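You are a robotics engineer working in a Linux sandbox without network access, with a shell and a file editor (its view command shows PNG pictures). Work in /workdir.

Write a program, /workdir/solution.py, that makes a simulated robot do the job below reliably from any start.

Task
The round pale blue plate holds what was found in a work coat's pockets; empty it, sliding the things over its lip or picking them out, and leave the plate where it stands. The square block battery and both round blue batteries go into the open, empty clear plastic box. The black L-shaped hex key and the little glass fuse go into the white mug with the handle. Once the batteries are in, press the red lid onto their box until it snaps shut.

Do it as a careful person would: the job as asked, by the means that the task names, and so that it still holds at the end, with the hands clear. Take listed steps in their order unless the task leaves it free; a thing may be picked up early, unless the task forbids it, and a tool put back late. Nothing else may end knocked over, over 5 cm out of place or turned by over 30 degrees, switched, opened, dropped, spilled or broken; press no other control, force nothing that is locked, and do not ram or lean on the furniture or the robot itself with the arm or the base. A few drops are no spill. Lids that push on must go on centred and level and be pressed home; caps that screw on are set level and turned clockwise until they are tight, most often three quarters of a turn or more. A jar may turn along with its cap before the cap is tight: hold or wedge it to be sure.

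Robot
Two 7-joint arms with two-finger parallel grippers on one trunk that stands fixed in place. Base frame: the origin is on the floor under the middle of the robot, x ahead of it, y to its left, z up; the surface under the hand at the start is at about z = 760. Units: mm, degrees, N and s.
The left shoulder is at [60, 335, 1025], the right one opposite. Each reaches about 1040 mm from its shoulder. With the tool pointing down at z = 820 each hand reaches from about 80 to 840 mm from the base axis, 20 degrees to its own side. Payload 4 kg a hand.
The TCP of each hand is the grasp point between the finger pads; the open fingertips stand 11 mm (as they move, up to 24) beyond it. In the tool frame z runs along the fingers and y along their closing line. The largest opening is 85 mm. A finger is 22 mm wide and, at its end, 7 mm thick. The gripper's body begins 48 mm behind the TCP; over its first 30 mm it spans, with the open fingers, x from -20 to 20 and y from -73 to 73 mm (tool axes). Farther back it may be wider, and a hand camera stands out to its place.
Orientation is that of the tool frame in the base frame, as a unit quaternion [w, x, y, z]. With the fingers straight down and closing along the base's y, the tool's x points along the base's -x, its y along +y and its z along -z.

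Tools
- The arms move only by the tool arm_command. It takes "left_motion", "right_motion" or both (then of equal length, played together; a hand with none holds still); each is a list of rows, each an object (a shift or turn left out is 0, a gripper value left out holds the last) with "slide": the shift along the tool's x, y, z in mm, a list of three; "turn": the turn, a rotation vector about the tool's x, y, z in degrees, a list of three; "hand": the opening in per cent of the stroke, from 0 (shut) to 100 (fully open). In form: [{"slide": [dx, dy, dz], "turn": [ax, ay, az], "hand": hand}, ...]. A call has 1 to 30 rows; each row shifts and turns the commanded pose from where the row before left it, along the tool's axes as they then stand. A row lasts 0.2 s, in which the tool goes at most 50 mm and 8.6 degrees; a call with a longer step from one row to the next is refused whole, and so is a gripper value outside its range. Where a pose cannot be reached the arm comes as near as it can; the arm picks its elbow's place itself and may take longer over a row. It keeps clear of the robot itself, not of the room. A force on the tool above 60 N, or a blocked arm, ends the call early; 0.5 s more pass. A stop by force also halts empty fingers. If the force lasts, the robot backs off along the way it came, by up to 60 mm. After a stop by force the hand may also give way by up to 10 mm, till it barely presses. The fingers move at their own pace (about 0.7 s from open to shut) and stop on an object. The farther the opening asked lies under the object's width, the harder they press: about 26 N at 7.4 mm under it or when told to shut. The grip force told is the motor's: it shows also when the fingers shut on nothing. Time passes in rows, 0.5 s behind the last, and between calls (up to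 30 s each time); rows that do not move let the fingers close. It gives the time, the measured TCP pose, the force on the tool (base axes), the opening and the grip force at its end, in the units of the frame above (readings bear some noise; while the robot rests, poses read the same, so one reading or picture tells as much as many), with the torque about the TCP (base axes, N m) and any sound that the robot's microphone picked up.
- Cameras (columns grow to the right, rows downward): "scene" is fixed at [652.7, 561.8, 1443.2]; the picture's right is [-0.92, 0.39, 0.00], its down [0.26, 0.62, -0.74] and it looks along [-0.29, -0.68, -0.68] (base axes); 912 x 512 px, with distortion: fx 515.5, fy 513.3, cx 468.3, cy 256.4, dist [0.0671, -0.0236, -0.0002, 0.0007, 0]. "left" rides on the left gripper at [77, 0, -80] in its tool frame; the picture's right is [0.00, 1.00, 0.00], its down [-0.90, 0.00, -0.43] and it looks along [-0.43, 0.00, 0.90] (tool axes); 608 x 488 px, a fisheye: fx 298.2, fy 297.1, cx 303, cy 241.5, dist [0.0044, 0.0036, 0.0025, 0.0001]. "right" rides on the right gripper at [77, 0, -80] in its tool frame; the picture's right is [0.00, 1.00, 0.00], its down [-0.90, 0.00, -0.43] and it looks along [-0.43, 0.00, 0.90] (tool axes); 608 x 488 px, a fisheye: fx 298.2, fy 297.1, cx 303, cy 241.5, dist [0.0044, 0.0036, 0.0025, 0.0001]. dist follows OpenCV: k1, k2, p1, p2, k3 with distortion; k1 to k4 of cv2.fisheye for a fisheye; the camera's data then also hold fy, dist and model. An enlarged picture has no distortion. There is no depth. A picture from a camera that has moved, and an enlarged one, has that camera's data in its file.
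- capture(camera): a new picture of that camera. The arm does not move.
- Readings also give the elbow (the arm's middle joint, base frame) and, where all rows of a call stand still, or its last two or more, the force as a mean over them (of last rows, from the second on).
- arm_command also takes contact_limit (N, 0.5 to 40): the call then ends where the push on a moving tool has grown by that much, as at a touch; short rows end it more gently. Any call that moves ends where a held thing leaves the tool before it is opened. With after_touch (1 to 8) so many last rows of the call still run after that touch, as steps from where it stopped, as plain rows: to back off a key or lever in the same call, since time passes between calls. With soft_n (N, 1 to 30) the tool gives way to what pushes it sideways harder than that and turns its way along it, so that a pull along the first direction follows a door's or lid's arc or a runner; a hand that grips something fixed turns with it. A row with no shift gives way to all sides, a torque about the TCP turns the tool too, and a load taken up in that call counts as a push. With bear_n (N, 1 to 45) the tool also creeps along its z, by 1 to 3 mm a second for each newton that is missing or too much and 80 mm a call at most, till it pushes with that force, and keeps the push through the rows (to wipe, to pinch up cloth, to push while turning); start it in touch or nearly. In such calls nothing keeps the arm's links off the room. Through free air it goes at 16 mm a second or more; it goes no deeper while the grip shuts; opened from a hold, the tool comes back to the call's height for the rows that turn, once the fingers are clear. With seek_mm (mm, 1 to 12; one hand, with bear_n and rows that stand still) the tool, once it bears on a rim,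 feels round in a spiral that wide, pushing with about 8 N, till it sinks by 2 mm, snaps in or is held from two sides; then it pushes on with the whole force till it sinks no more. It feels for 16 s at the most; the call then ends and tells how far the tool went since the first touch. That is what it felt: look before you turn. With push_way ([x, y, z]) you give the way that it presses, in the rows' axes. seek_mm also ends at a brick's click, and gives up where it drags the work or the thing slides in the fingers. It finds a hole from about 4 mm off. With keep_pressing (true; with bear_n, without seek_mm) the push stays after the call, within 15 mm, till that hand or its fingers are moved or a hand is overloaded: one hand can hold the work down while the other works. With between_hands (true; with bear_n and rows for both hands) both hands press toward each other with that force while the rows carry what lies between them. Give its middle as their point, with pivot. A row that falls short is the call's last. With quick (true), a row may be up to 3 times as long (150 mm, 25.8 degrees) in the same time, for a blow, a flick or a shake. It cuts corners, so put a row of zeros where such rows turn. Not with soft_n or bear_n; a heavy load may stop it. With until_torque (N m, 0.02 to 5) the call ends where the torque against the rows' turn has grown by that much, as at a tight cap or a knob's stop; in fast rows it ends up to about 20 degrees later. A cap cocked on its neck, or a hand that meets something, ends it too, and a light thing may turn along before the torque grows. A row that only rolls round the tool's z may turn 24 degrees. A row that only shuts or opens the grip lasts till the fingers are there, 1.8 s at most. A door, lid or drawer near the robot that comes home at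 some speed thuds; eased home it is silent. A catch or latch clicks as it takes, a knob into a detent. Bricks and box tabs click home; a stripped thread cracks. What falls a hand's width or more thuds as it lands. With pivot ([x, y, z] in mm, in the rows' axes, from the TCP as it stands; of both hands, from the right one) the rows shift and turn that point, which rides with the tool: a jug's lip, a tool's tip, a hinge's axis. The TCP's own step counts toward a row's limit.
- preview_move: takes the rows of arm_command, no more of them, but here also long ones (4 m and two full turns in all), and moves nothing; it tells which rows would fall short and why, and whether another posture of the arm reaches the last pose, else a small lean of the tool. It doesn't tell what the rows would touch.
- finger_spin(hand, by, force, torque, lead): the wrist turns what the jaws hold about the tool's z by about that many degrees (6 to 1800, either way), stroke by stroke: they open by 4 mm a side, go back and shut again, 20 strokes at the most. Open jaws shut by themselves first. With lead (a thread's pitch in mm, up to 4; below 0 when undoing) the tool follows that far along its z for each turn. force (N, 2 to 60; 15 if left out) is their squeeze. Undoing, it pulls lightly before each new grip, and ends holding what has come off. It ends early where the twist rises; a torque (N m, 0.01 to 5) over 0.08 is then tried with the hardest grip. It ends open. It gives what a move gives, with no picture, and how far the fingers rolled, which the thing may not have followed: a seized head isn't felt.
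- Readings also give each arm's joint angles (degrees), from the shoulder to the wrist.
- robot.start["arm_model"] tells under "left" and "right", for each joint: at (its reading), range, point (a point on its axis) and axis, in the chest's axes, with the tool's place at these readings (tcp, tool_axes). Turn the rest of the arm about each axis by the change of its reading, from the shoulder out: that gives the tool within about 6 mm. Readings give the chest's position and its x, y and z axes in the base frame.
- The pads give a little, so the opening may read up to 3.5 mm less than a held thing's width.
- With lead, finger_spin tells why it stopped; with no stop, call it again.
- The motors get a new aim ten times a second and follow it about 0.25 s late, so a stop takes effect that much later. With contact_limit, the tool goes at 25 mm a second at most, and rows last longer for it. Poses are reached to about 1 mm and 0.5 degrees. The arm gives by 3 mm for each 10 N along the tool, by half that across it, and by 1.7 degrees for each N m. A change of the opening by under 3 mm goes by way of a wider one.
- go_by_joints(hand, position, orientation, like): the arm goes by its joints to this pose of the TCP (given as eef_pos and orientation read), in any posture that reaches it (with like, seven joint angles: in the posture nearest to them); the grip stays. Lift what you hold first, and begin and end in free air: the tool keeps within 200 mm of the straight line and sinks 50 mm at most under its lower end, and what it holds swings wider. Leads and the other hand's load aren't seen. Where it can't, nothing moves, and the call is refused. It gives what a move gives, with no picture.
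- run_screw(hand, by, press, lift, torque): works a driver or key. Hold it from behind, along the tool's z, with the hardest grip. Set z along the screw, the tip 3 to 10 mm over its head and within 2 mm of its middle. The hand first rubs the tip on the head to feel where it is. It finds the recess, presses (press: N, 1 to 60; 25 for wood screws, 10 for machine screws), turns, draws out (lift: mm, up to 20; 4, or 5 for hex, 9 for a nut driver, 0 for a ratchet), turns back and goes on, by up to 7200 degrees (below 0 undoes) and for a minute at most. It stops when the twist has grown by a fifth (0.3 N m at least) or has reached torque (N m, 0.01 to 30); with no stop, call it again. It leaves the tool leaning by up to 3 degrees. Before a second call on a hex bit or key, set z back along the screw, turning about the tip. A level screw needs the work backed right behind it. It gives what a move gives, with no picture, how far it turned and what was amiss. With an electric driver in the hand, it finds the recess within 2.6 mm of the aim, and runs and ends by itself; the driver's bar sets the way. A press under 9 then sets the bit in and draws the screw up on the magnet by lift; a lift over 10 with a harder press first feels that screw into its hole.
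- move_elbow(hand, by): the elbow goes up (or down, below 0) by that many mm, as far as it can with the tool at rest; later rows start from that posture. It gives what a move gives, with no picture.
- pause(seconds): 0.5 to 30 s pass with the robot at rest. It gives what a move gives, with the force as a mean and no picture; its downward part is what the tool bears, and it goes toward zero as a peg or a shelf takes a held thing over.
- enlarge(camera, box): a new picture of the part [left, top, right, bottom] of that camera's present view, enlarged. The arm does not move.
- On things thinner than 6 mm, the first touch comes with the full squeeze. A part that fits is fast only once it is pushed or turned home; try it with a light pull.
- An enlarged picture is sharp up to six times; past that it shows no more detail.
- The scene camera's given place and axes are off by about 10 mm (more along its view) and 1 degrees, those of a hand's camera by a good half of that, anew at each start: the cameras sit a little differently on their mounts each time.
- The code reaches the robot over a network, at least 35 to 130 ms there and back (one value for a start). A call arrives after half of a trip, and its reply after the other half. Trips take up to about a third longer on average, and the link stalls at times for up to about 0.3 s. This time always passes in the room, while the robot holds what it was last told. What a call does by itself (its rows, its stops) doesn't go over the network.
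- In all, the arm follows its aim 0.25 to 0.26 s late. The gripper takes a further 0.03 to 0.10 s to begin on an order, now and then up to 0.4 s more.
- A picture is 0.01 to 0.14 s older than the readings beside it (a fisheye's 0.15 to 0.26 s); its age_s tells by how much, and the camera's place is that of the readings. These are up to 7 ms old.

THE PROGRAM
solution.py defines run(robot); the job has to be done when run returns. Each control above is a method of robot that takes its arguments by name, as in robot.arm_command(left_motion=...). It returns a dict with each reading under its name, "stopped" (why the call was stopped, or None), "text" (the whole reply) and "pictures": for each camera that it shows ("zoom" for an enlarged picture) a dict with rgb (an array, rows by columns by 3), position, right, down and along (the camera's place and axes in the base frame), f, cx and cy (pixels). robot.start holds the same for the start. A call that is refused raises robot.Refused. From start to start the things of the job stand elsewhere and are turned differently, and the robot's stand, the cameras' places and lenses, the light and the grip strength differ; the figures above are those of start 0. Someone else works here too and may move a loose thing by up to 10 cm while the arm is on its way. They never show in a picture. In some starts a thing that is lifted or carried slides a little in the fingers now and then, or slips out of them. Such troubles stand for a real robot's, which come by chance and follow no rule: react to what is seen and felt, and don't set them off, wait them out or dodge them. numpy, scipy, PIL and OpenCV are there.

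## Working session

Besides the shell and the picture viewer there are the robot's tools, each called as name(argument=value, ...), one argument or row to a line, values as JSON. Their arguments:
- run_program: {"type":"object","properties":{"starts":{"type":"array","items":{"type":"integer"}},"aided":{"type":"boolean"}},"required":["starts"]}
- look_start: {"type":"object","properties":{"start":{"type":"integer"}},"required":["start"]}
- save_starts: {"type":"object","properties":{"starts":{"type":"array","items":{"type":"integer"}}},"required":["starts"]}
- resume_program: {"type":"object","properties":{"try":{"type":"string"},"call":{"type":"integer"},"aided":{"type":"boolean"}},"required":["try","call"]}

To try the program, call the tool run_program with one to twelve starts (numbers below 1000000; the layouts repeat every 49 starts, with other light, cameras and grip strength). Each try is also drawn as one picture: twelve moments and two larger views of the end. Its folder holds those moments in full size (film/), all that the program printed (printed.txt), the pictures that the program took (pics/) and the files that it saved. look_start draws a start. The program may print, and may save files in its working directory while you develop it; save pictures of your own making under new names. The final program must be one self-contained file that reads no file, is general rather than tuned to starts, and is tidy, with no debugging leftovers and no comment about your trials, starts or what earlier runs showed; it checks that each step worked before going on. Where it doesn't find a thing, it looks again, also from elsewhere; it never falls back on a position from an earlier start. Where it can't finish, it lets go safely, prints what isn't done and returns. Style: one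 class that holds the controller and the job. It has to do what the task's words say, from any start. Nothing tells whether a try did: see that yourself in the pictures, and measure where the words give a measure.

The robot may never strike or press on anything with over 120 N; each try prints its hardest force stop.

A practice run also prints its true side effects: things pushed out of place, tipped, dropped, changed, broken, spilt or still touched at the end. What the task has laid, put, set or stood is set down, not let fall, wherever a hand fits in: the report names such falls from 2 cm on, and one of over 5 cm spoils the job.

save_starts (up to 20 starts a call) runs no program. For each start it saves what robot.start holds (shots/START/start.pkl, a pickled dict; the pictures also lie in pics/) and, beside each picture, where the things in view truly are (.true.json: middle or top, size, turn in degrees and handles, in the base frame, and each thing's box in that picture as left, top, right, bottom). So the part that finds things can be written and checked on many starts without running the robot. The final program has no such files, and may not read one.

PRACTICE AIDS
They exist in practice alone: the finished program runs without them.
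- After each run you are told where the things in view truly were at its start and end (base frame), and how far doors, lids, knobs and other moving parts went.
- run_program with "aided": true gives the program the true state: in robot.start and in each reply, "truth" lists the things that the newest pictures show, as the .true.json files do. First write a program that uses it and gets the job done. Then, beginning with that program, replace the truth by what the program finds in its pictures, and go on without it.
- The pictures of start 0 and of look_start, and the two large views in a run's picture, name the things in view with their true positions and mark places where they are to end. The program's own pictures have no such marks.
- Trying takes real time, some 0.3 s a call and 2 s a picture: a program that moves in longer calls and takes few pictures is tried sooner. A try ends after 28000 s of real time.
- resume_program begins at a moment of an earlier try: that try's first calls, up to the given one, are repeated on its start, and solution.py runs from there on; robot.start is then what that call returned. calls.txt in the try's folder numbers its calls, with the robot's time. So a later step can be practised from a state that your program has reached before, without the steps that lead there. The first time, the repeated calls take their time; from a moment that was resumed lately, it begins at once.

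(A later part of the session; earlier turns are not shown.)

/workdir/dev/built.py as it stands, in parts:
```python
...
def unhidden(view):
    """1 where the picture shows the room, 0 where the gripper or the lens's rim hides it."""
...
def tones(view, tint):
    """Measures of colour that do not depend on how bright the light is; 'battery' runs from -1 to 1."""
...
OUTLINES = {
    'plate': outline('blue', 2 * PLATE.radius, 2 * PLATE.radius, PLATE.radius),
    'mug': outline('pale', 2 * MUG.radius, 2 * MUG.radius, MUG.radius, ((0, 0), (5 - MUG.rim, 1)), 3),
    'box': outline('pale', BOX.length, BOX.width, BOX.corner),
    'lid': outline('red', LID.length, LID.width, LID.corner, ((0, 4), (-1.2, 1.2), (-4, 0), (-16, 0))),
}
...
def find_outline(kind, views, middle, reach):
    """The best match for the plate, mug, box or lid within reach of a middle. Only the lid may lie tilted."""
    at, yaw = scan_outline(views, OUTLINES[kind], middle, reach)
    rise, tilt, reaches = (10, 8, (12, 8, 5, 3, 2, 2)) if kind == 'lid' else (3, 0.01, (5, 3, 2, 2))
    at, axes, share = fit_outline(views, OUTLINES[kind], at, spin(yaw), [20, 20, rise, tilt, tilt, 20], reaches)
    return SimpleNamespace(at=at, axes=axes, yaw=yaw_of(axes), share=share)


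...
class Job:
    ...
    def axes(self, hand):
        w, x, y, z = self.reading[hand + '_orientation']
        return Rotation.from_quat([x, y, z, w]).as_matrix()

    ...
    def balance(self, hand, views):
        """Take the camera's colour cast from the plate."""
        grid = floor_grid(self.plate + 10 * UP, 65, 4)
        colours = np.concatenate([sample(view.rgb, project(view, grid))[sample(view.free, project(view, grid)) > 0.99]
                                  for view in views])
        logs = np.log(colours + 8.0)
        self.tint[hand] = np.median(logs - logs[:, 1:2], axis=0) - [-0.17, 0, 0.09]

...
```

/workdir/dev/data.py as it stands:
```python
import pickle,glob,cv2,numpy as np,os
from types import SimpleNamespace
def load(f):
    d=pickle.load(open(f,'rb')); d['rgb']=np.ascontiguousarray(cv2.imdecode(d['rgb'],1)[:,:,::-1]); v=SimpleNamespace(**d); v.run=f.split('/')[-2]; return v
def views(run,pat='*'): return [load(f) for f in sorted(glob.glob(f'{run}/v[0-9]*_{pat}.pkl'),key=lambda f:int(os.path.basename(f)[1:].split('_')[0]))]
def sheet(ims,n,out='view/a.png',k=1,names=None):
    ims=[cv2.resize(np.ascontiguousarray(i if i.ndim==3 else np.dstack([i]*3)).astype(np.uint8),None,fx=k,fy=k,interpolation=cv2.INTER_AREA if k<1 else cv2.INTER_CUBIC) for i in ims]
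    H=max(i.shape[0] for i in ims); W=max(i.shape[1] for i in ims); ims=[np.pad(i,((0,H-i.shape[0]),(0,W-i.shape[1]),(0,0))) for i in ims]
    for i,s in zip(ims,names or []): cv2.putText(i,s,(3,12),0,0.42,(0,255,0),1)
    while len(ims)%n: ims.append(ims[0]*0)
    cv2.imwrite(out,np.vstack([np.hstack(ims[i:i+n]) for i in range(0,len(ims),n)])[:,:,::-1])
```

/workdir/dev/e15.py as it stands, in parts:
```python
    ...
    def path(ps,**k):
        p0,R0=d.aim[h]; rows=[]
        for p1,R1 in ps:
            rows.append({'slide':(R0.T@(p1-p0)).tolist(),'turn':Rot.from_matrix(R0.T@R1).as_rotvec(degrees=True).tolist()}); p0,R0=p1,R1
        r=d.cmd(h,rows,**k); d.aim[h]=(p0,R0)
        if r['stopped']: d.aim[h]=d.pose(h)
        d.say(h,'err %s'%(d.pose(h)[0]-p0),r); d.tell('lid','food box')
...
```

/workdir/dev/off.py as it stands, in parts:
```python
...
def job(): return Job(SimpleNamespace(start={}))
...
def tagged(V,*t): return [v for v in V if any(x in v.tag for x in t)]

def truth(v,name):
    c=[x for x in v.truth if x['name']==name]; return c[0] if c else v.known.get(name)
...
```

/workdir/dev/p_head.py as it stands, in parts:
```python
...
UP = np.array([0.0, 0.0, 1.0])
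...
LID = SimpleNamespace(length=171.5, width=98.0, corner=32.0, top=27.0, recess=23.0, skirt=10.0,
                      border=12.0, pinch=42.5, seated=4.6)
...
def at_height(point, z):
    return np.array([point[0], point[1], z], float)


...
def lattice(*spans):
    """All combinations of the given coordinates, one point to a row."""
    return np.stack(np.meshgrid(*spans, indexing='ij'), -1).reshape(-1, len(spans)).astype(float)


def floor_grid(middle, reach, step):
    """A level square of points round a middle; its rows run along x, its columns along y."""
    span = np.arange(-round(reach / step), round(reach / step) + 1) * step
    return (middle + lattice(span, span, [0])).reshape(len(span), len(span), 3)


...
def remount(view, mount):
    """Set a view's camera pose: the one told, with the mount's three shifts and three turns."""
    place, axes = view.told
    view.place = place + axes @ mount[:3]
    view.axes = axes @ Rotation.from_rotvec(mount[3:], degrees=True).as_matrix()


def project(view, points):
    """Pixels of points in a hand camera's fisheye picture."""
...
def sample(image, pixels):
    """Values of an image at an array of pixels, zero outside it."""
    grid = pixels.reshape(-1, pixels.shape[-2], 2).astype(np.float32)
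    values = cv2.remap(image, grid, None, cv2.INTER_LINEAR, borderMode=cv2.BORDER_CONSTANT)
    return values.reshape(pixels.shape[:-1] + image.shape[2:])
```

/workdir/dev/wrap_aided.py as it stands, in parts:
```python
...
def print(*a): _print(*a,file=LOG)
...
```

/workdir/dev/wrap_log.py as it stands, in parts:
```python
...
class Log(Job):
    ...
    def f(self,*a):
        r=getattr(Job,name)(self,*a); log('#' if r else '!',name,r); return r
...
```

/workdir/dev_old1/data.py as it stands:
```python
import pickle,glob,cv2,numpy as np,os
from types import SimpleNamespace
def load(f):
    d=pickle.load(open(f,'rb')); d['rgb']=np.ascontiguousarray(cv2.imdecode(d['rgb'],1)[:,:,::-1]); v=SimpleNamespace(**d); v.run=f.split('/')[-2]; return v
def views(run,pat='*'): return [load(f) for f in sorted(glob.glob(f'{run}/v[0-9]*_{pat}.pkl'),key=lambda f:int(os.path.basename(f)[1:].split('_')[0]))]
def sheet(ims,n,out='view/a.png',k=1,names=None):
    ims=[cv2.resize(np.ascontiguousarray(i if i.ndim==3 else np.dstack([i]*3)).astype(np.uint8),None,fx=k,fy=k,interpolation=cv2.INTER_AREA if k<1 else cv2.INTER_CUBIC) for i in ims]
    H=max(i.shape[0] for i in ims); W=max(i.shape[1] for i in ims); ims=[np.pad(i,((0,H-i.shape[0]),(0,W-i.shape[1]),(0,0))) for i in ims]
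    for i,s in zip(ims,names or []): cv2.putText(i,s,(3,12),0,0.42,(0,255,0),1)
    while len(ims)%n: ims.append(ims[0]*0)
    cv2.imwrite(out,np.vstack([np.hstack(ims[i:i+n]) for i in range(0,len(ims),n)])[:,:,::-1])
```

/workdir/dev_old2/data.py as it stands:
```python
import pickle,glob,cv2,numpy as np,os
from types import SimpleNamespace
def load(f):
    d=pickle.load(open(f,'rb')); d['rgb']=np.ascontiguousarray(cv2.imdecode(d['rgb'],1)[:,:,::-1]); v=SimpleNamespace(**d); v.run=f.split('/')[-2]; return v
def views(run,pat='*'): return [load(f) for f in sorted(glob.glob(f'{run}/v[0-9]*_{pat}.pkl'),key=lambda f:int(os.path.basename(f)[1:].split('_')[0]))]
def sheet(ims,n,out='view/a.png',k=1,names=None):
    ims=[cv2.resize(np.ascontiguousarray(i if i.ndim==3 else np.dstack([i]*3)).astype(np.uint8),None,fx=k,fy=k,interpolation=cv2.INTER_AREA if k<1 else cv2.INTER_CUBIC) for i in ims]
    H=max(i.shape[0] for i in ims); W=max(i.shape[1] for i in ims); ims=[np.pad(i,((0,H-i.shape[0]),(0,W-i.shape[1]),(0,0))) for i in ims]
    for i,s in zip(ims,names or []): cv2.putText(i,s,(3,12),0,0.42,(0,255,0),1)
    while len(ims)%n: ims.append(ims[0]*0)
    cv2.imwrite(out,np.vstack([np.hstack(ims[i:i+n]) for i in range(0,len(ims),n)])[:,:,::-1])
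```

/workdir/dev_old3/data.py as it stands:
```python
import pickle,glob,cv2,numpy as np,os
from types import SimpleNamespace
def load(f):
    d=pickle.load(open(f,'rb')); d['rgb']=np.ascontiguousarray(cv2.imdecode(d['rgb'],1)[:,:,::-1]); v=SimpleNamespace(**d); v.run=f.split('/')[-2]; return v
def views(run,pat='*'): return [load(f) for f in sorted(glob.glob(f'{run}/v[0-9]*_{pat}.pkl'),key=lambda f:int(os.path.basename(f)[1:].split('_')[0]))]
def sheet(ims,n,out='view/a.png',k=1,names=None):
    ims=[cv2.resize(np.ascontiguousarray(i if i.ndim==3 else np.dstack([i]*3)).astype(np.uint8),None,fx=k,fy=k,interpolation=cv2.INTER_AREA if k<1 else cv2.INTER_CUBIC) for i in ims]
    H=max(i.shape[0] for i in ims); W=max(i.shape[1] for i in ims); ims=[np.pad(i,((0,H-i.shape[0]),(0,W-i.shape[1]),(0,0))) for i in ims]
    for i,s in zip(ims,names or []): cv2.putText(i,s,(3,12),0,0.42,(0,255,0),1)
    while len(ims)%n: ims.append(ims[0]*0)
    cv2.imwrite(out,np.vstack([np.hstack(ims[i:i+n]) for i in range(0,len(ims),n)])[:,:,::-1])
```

View /workdir/runs/030_start20/film.png

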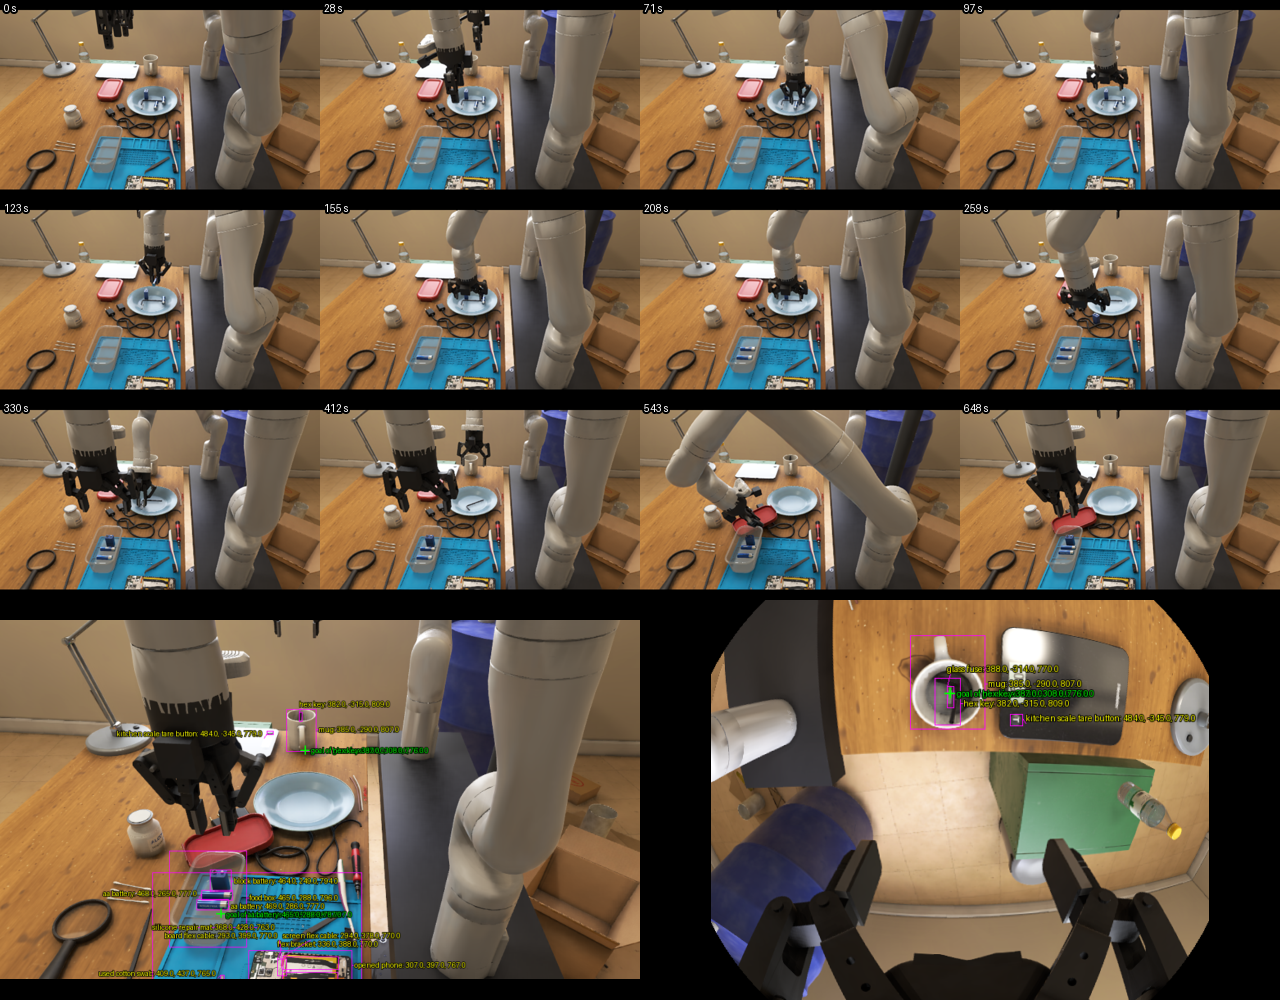

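```bash
cd /workdir; grep -rl "job slip" --include=*.json --include=*.txt . 2>/dev/null | head; grep -n 'swing' runs/030_start20/log.txt | tail -22 | cut -c1-110; python - <<'E'
import sys; sys.path.insert(0,'dev')
from data import *
import pickle
ims=[]
for s in range(39):
    st=pickle.load(open(f'shots/{s}/start.pkl','rb')); p=st['pictures']['left']
    ims.append((p['position'][1]+300*p['along'][1]+100*p['down'][1]*-1,s,p['rgb']))
ims.sort(key=lambda t:-t[0]); print([t[:2] for t in ims[:4]])
V=views('runs/030_start20','survey_bench_l')
sheet([ims[0][2],ims[1][2],V[3].rgb,V[6].rgb],2)
E
```

```text
255:  431.3 r swing<pick                 [286.9 -52.7 915.5] [-144   20    0] w 14.7 g 0.1 Fz 0.2 
266:  453.4 r swing<carry                [ 376.8 -368.3  930.8] [-100   20    0] w 5.5 g 36.0 Fz 0.7 
270:  461.7 r swing<carry                [ 400.  -299.6  982.8] [-100  -55    0] w 5.5 g 36.4 Fz 0.0 
280:  481.4 r swing<look_down            [ 379.7 -354.1  923.9] [-100   20    0] w 85.3 g 0.1 Fz 0.0 
284:  485.7 r swing<park                 [ 400.3 -379.9 1050.4] [-90   0   0] w 85.3 g 0.1 Fz -0.9 
287:  489.6 l swing<pick_lid             [ 494.6 -107.6  914.8] [87 20  0] w 30.5 g 0.0 Fz -0.3 
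292:  494.2 l swing<pick_lid             [519.4 -72.5 914.6] [91 20  2] w 30.5 g 0.1 Fz 0.0 
296:  498.9 l swing<pick_lid             [516.7 -98.8 914.7] [90 20  0] w 30.5 g 0.1 Fz 0.1 
308:  514.5 l swing<carry                [515.1 123.9 915.1] [91 20  0] w 11.8 g 37.0 Fz 0.4 
315:  520.1 l swing<look_down            [514.6 219.2 915.1] [90 20  0] w 85.2 g 0.1 Fz 0.4 
317:  523.5 l swing<look_down            [560.4 143.  914.7] [90 20  0] w 85.2 g 0.1 Fz 1.1 
321:  530.4 l swing<pick_lid             [489.7 191.6 915.1] [36 30 -1] w 29.6 g 0.2 Fz 0.9 
325:  535.0 l swing<pick_lid             [459.5 169.4 914.4] [35 31  0] w 29.6 g 0.1 Fz 0.2 
341:  553.5 l swing<pick_lid             [539.9 122.9 914.4] [35 31  0] w 30.0 g 0.0 Fz -0.2 
345:  558.5 l swing<pick_lid             [507.6  99.9 915.5] [35 30 -3] w 30.0 g 0.1 Fz 0.0 
361:  576.7 l swing<pick_lid             [486.  193.1 915.4] [35 30 -3] w 30.2 g 0.0 Fz -0.1 
365:  581.2 l swing<pick_lid             [457.1 173.1 915.3] [35 31  1] w 30.2 g 0.1 Fz 0.3 
383:  600.4 l swing<pick_lid             [537.9 124.4 914.4] [35 31  0] w 30.2 g 0.1 Fz -1.0 
387:  605.4 l swing<pick_lid             [504.4 102.3 914.4] [34 30 -2] w 30.2 g 0.1 Fz -0.3 
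404:  624.6 l swing<pick_lid             [483.6 195.1 915.1] [34 29 -3] w 30.0 g 0.1 Fz 0.0 
408:  629.2 l swing<pick_lid             [465.  171.9 915.1] [28 29 -1] w 30.0 g 0.0 Fz -0.2 
424:  648.2 l swing<park                 [ 400.   380.1 1050.3] [90  0  0] w 24.2 g 0.1 Fz 0.0 
[(np.float64(332.93), 22), (np.float64(306.84000000000003), 32), (np.float64(282.69), 1), (np.float64(278.60999999999996), 31)]
```

View /workdir/view/a.png

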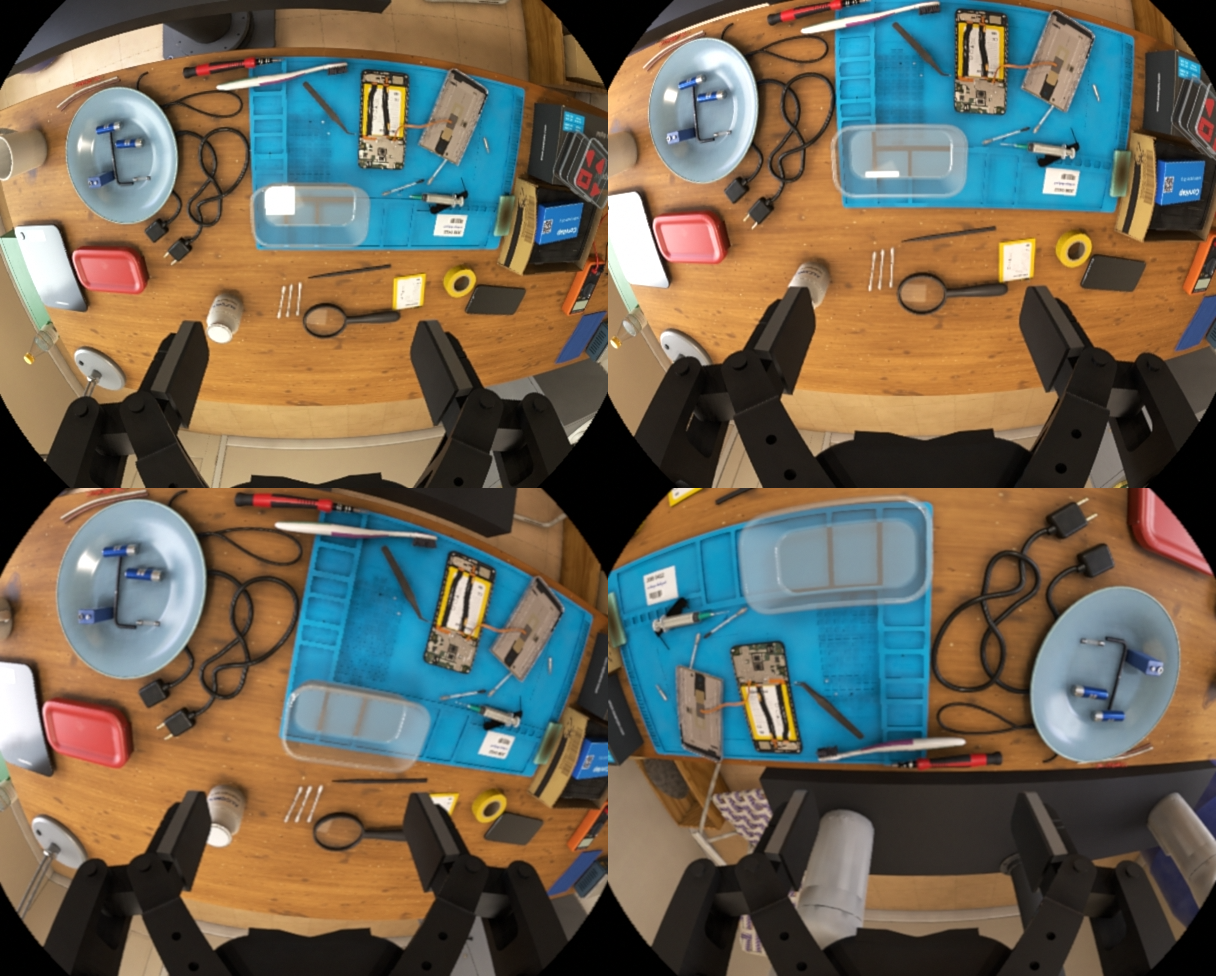

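```bash
cd /workdir/dev; cat > t11.py <<'E'
from off import *
ims=[];names=[]
for r in sys.argv[1:]:
    V=[v for v in views('../runs/'+r) if v.hand=='left']; P=V[-1].state['plate']
    g=floor_grid(P+[110,540,6],130,1.6); K=[]
    for v in V:
        remount(v,V[-1].mount); f=sample(unhidden(v),project(v,g))
        if f[50:110,60:130].mean()>0.6: K.append((v.tag,sample(v.rgb,project(v,g))))
    for i in np.unique(np.linspace(0,len(K)-1,8).round().astype(int)): ims.append(K[i][1]); names.append(r[-6:]+' '+K[i][0][:12])
    while len(ims)%8: ims.append(ims[0]*0); names.append('')
sheet(ims,8,'../view/a.png',names=names)
E
python t11.py 030_start20 030_start12 030_start25 031_start1003
```

```text
(no output)
```

View /workdir/view/a.png

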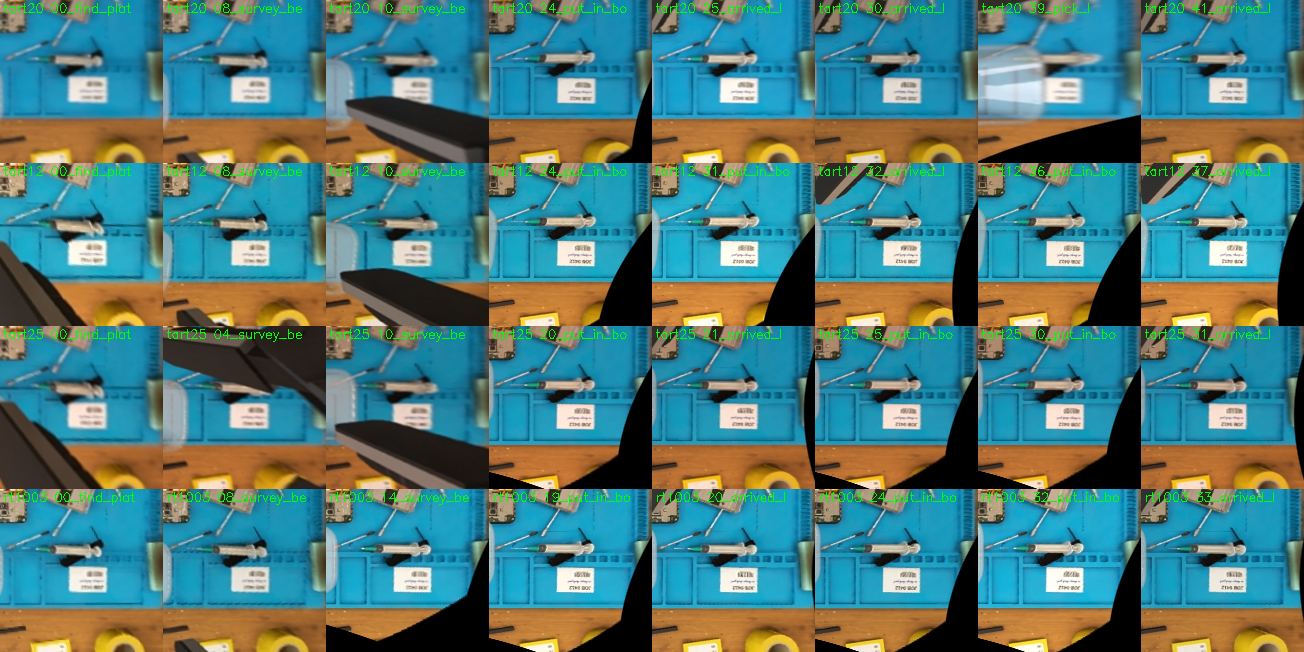

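```bash
cd /workdir/dev; python - <<'E'
from off import *
V=[v for v in views('../runs/030_start20') if v.hand=='left' and int(v.tag[:2])>=57]; P=V[-1].state['plate']
g=floor_grid(P+[110,480,6],200,1.8); ims=[]
for v in V:
    remount(v,V[-1].mount); ims.append(sample(v.rgb,project(v,g)))
sheet(ims,6,'../view/a.png',names=[v.tag for v in V])
E
sed -n 318,345p ../runs/030_start20/log.txt | cut -c1-140
```

```text
  524.3 l look_down<look_twice       [559.3 144.4 910.5] [90 20  0] w 85.2 g 0.1 Fz 0.2 
! update 59_close_box_l lid False [480.2 131.4 794.4] 36.1 tilt 10.3 share 0.75 moved 35.6 err [-2.6  0.2] 0.1 tilt 171 z [760.0, 805.0]
  527.0 l grip<pick_lid              [559.3 144.4 910.7] [90 20  0] w 29.6 g 0.1 Fz 0.0 
  530.4 l swing<pick_lid             [489.7 191.6 915.1] [36 30 -1] w 29.6 g 0.2 Fz 0.9 
  531.4 l pick_lid<f                 [488.8 192.1 880. ] [36 30 -1] w 29.6 g 0.0 Fz 0.5 
# update 61_pick_lid_l lid True [479.2 131.8 796.2] 35.4 tilt 11.1 share 0.86 moved 1.2 err [-2.  -0.8] -0.6 tilt 171 z [760.0, 805.0]
  533.9 l pick_lid<f                 [488.1 191.8 915.2] [36 30 -1] w 29.6 g 0.0 Fz 0.2 
  535.0 l swing<pick_lid             [459.5 169.4 914.4] [35 31  0] w 29.6 g 0.1 Fz 0.2 
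  536.0 l pick_lid<f                 [458.1 170.  857.6] [35 31  0] w 29.6 g 0.1 Fz -0.2 
  537.9 l settle<pick_lid            [459.9 169.8 826.1] [36 31 -1] w 29.6 g 0.0 Fz -0.2 
  538.7 l settle<pick_lid            [458.9 169.8 827.4] [36 31  0] w 29.6 g 0.0 Fz -0.8 
  542.5 l lower<pick_lid             [459.  169.2 815.5] [36 31  0] w 29.6 g 0.1 Fz 1.4 the force on the tool changed by as much as w
  543.4 l settle<pick_lid            [460.3 170.4 816.5] [36 31  0] w 29.6 g 0.0 Fz 0.3 
  544.2 l settle<pick_lid            [459.  169.2 816.5] [36 31  0] w 29.6 g 0.1 Fz 0.2 
  545.0 l settle<pick_lid            [459.  170.2 816.6] [36 31 -1] w 29.6 g 0.0 Fz 0.3 
  546.0 l grip<pick_lid              [459.  170.2 816.6] [36 31 -1] w 9.6 g 0.2 Fz -0.1 
  547.0 l grip<pick_lid              [459.  170.2 816.6] [36 31 -1] w 0.0 g 30.7 Fz 0.0 
! lost lid [459.  170.2 816.6] 0.0 ['pick_lid', 'f']
  548.2 l grip<let_go                [459.  170.2 816.6] [36 31 -1] w 24.0 g 0.0 Fz -1.2 
  549.6 l pick_lid<f                 [458.7 170.7 875.7] [36 31 -1] w 24.0 g 0.1 Fz -0.1 
! pick_lid False
  550.7 l pick_lid<f                 [460.5 171.1 915.6] [36 31 -1] w 24.0 g 0.1 Fz -0.3 
  551.7 l grip<pick_lid              [460.7 171.1 915.9] [36 31 -1] w 30.0 g 0.0 Fz -0.2 
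  553.5 l swing<pick_lid             [539.9 122.9 914.4] [35 31  0] w 30.0 g 0.0 Fz -0.2 
  554.5 l pick_lid<f                 [539.8 123.2 882.3] [35 31  0] w 30.0 g 0.1 Fz -0.2 
# update 62_pick_lid_l lid True [478.9 130.6 796.1] 36.2 tilt 10.2 share 0.86 moved 1.2 err [-1.1 -0. ] 0.2 tilt 171 z [760.0, 805.0]
  557.2 l pick_lid<f                 [540.6 123.7 914.2] [36 31  0] w 30.0 g 0.2 Fz -0.1 
  558.5 l swing<pick_lid             [507.6  99.9 915.5] [35 30 -3] w 30.0 g 0.1 Fz 0.0 
```

View /workdir/view/a.png

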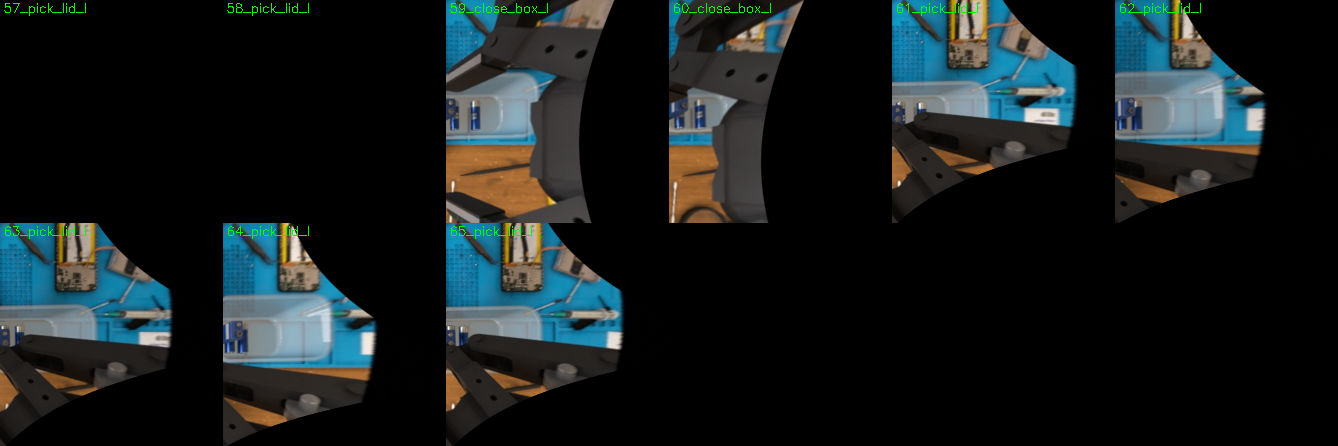

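```bash
cd /workdir/dev
cat > t12.py <<'E'
from off import *
for r in ['030_start20','030_start25','031_start1003','029_start104']:
    V=views('../runs/'+r); J=job(); J.plate=V[-1].state['plate']
    for v in V: remount(v,[u for u in V if u.hand==v.hand][-1].mount); v.free=unhidden(v)
    J.balance('left',[v for v in V if 'survey' in v.tag and v.hand=='left'])
    for v in tagged(V,'close_box_l','pick_lid_l'):
        v.tones=tones(v,J.tint['left']); T=truth(v,'lid'); c=np.array(T['centre'],float)
        f=find_outline('lid',[v],at_height(c,792),40); eye=(v.place-f.at)@f.axes
        far=-np.sign(eye[0]); res=[]
        for h in (4,7,10,13):
            tab=f.at+lattice([far*LID.length/2],np.arange(-12,13,4),[h])@f.axes.T
            res.append(np.median(sample(v.tones['red'],project(v,tab))))
        print(r[-5:],v.tag,'tilt',T['tilt'],'fit-c',f.at-c,'tilt %.0f share %.2f'%(np.degrees(np.arccos(f.axes[2,2])),f.share),'eye',eye.round(),np.round(res,2).tolist())
E
python t12.py 2>&1 | cut -c1-200; python - <<'E'
import pickle
s=pickle.load(open('/workdir/shots/0/start.pkl','rb')); m=s['arm_model']['left']
print([j['range'] for j in (m['joints'] if 'joints' in m else m)] if not isinstance(m,dict) or 'joints' in m else m.keys())
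E
```

```text
art20 57_pick_lid_l tilt 0 fit-c [-0.2 -0.2  9.4] tilt 2 share 1.00 eye [-58.  73. 194.] [0.05000000074505806, 0.05999999865889549, 0.03999999910593033, 0.019999999552965164]
art20 58_pick_lid_l tilt 0 fit-c [-0.8 -0.4  9.2] tilt 0 share 1.00 eye [-21.  36. 200.] [0.029999999329447746, 0.019999999552965164, 0.009999999776482582, 0.019999999552965164]
art20 59_close_box_l tilt 171 fit-c [ 2.1  0.9 15.5] tilt 11 share 0.80 eye [  9.  18. 225.] [0.0, 0.0, 0.0, 0.0]
art20 60_close_box_l tilt 171 fit-c [ 2.4  1.6 17.4] tilt 12 share 0.82 eye [   6. -101.  212.] [0.0, 0.0, 0.0, 0.0]
art20 61_pick_lid_l tilt 171 fit-c [ 1.   1.7 14.1] tilt 11 share 0.85 eye [-25.  43. 197.] [0.009999999776482582, 0.009999999776482582, 0.0, 0.0]
art20 62_pick_lid_l tilt 171 fit-c [ 0.8  0.6 14.1] tilt 10 share 0.86 eye [-18. -51. 199.] [0.009999999776482582, 0.0, 0.0, 0.009999999776482582]
art20 63_pick_lid_l tilt 170 fit-c [ 0.6  1.6 14.1] tilt 11 share 0.82 eye [-28.  44. 195.] [0.0, 0.0, 0.0, 0.009999999776482582]
art20 64_pick_lid_l tilt 170 fit-c [-0.1  0.5 13.9] tilt 10 share 0.84 eye [-15. -51. 198.] [0.009999999776482582, 0.009999999776482582, 0.029999999329447746, 0.0]
art20 65_pick_lid_l tilt 172 fit-c [ 0.4  1.1 13.9] tilt 9 share 0.84 eye [-33.  50. 198.] [0.0, 0.0, 0.019999999552965164, 0.0]
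art25 43_pick_lid_l tilt 0 fit-c [-0.7 -0.8  8.8] tilt 1 share 0.92 eye [ 28. -16. 174.] [0.0, 0.0, 0.20000000298023224, 0.49000000953674316]
art25 44_pick_lid_l tilt 0 fit-c [-0.3 -0.4  8.9] tilt 0 share 1.00 eye [ 36.  43. 180.] [0.0, 0.12999999523162842, 0.4099999964237213, 0.5099999904632568]
art25 45_close_box_l tilt 164 fit-c [ 2.2 -3.  14.4] tilt 11 share 0.89 eye [113. -43. 191.] [0.0, 0.0, 0.0, 0.0]
art25 46_close_box_l tilt 164 fit-c [ 2.7 -2.5 15.5] tilt 10 share 0.88 eye [ 42. -93. 207.] [0.0, 0.0, 0.0, 0.0]
art25 47_pick_lid_l tilt 164 fit-c [ 2.1 -0.5  8.3] tilt 13 share 0.86 eye [ 14.  55. 189.] [0.5400000214576721, 0.23999999463558197, 0.009999999776482582, 0.0]
art25 48_pick_lid_l tilt 164 fit-c [ 1.6 -1.4  9.2] tilt 12 share 0.88 eye [ 63.  19. 182.] [0.4399999976158142, 0.10000000149011612, 0.0, 0.0]
art25 49_pick_lid_l tilt 164 fit-c [ 0.7 -2.   7.6] tilt 10 share 0.85 eye [ 34.  46. 186.] [0.5400000214576721, 0.20999999344348907, 0.009999999776482582, 0.0]
art25 50_pick_lid_l tilt 164 fit-c [ 1.3 -0.1  9.3] tilt 11 share 0.88 eye [ 62.  19. 183.] [0.4099999964237213, 0.10999999940395355, 0.0, 0.0]
art25 51_pick_lid_l tilt 164 fit-c [-0.3 -5.4  3.7] tilt 9 share 0.78 eye [ 52.  47. 186.] [0.4300000071525574, 0.2199999988079071, 0.03999999910593033, 0.029999999329447746]
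t1003 47_pick_lid_l tilt 0 fit-c [-0.3 -0.4  8.7] tilt 1 share 1.00 eye [-11.  46. 190.] [0.0, 0.0, 0.0, 0.0]
t1003 48_close_box_l tilt 3 fit-c [-0.8  1.  10.5] tilt 1 share 0.72 eye [201. -69. 211.] [0.0, 0.0, 0.0, 0.0]
t1003 49_close_box_l tilt 3 fit-c [-0.9 -0.1  7.7] tilt 4 share 0.98 eye [139. -94. 207.] [0.0, 0.0, 0.0, 0.0]
t1003 52_pick_lid_l tilt 3 fit-c [-1.  -0.8  8.2] tilt 4 share 1.00 eye [-20.  42. 187.] [0.0, 0.009999999776482582, 0.009999999776482582, 0.009999999776482582]
rt104 41_pick_lid_l tilt 0 fit-c [-0.5 -0.9  9.1] tilt 1 share 1.00 eye [ -3.  48. 191.] [0.019999999552965164, 0.009999999776482582, 0.0, 0.0]
rt104 42_close_box_l tilt 0 fit-c [ 0.  -1.   9.4] tilt 1 share 1.00 eye [ 54.  19. 224.] [0.20000000298023224, 0.17000000178813934, 0.11999999731779099, 0.05000000074505806]
rt104 43_close_box_l tilt 0 fit-c [-0.4 -1.8  9.6] tilt 1 share 1.00 eye [-11. -32. 223.] [0.0, 0.0, 0.0, 0.0]
rt104 44_pick_lid_l tilt 0 fit-c [-0.1 -0.9  9.1] tilt 1 share 1.00 eye [-15.  50. 190.] [0.019999999552965164, 0.019999999552965164, 0.019999999552965164, 0.009999999776482582]
dict_keys(['at', 'range', 'point', 'axis', 'slides', 'tcp', 'tool_axes'])
```

```bash
cd /workdir/dev; cat > t13.py <<'E'
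from off import *
ims=[];names=[]
for r,tags in [('030_start20',('58_','59_','60_','61_')),('030_start25',('44_','45_','47_','48_'))]:
    V=views('../runs/'+r); J=job(); J.plate=V[-1].state['plate']
    for v in V: remount(v,[u for u in V if u.hand==v.hand][-1].mount); v.free=unhidden(v)
    J.balance('left',[v for v in V if 'survey' in v.tag and v.hand=='left'])
    for v in tagged(V,*tags):
        v.tones=tones(v,J.tint['left']); T=truth(v,'lid'); c=np.array(T['centre'],float)
        f=find_outline('lid',[v],at_height(c,792),40)
        g=f.at+lattice(np.arange(-110,110,0.5),np.arange(-70,70,0.5),[0]).reshape(440,280,3)@f.axes.T
        im=sample(v.rgb,project(v,g)).copy()
        for p in OUTLINES['lid'].rings[2]: cv2.circle(im,(int((p[1]+70)*2),int((p[0]+110)*2)),1,(0,255,0),-1)
        ims.append(im); names.append(v.tag+str(((v.place-f.at)@f.axes).round()))
sheet(ims,4,'../view/a.png',names=names)
E
python t13.py; python - <<'E'
import pickle
s=pickle.load(open('/workdir/shots/0/start.pkl','rb')); print(s['arm_model']['left']['range'])
E
```

```text
[[-175.0, 175.0], [-126.0, 126.0], [-175.0, 175.0], [2.0, 145.0], [-175.0, 175.0], [-117.0, 117.0], [-175.0, 175.0]]
```

View /workdir/view/a.png

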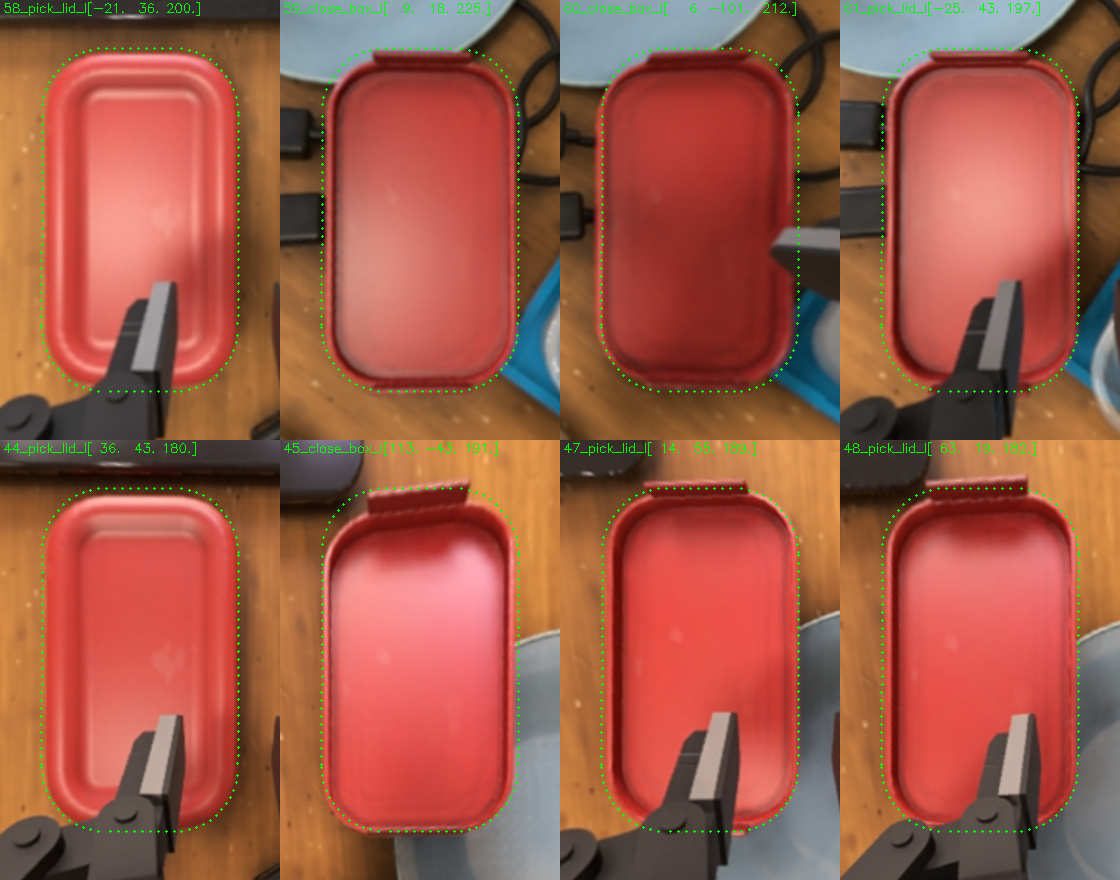

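```bash
cd /workdir/dev; cat > t14.py <<'E'
from off import *
def groove(views,lid):
    rim=OUTLINES['lid']; pts=rim.rings[0][:,None]-rim.normals[:,None]*np.arange(-4,16,0.5)[:,None]
    out=[]
    for v in views:
        px=project(v,lid.at+pts@lid.axes.T); dark=sample(v.tones['dark'],px); ok=sample(v.free,px).min(axis=1)>0.99
        ridge=np.minimum(dark-np.minimum.accumulate(np.where(sample(v.tones['red'],px)>0.25,dark,9),axis=1),dark-dark[:,-8:].mean(axis=1)[:,None])
        out+=list(ridge[ok][:,:24].max(axis=1))
    return np.percentile(out,[25,50,75])
for r in ['030_start20','030_start25','031_start1003','029_start104','030_start4','030_start12','031_start1010','031_start1017','031_start1031','031_start1038','031_start1045','031_start1052','031_start1059','029_start2','029_start205','029_start256']:
    V=views('../runs/'+r); J=job(); J.plate=V[-1].state['plate']
    for v in V: remount(v,[u for u in V if u.hand==v.hand][-1].mount); v.free=unhidden(v)
    J.balance('left',[v for v in V if 'survey' in v.tag and v.hand=='left']); o=[]
    for v in tagged(V,'close_box_l','pick_lid_l','press_lid'):
        v.tones=tones(v,J.tint['left']); T=truth(v,'lid'); c=np.array(T['centre'],float)
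        f=find_outline('lid',[v],c+9*UP,40)
        o.append('%s:%s'%('F' if T['tilt']>90 else 'u','/'.join('%d'%(100*x) for x in groove([v],f))))
    print(r[-5:],*o)
E
python t14.py
```

```text
art20 u:-8/0/0 u:-4/0/0 F:16/35/55 F:17/23/32 F:13/47/79 F:21/32/41 F:13/42/81 F:20/29/39 F:12/49/82
art25 u:0/0/0 u:-5/0/0 F:8/32/37 F:17/21/34 F:16/37/69 F:17/46/69 F:14/46/72 F:17/40/70 F:13/38/71
t1003 u:-6/0/0 u:0/0/0 u:0/0/0 u:-10/-1/0 u:0/0/0
rt104 u:-6/0/0 u:-1/0/0 u:0/0/0 u:-8/0/0 u:0/0/0
tart4 u:0/0/0 u:-7/0/0 u:0/0/0 u:0/0/0 u:-6/0/0 u:0/0/0
art12 u:-8/0/0 u:-5/0/0 u:-8/-4/0
t1010 u:-6/0/0 u:0/0/0
t1017 u:-6/0/0 u:0/0/0
t1031 u:-6/0/0 u:0/0/0
t1038 u:-5/0/0 u:0/0/0
t1045 u:0/0/0 u:-11/-6/0
t1052 u:-4/0/0 u:0/0/0
t1059 u:-7/0/0 u:0/0/0
tart2 u:-7/0/0 u:0/0/0
rt205 u:-6/0/0 u:0/0/0
rt256 u:-5/0/0 u:0/0/0
```

```bash
cd /workdir; ls; ls dev; wc -l dev/p_*.py; cat dev/build.sh dev/fault.sh; ls runs | tail -5
```

```text
dev
dev_old1
dev_old2
dev_old3
pics
runs
shots
solution.py
start0
view
base.py
base2.py
build.sh
built.py
cal0.py
cal1.py
data.py
e1.py
e10.py
e11.py
e12.py
e13.py
e14.py
e15.py
e16.py
e2.py
e3.py
e4.py
e5.py
e6.py
e7.py
e8.py
e9.py
fault.sh
kin.py
mont.py
off.py
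p_head.py
p_job.py
p_move.py
p_see0.py
p_see1.py
p_see2.py
p_vis.py
par.txt
t1.py
t10.py
t11.py
t12.py
t13.py
t14.py
t2.py
t3.py
t4.py
t5.py
t6.py
t7.py
t8.py
t9.py
tile.py
wf.py
wrap_aided.py
wrap_fault.py
wrap_log.py
  156 dev/p_head.py
  328 dev/p_job.py
  135 dev/p_move.py
   74 dev/p_see0.py
   40 dev/p_see1.py
  200 dev/p_see2.py
  198 dev/p_vis.py
 1131 total
#!/bin/sh
cd /workdir/dev; cat p_head.py p_vis.py p_move.py p_see0.py p_see1.py p_see2.py p_job.py "$@" > ../solution.py; python -m py_compile ../solution.py; rm -rf ../__pycache__; wc -l ../solution.py
#!/bin/sh
cd /workdir/dev; python - "$1" <<'P'
import sys; open('wf.py','w').write(open('wrap_fault.py').read().replace('%PLAN%',sys.argv[1]))
P
./build.sh wrap_log.py wf.py
031_start1059
031_start1066
031_start1080
031_start1087
031_start1094
```

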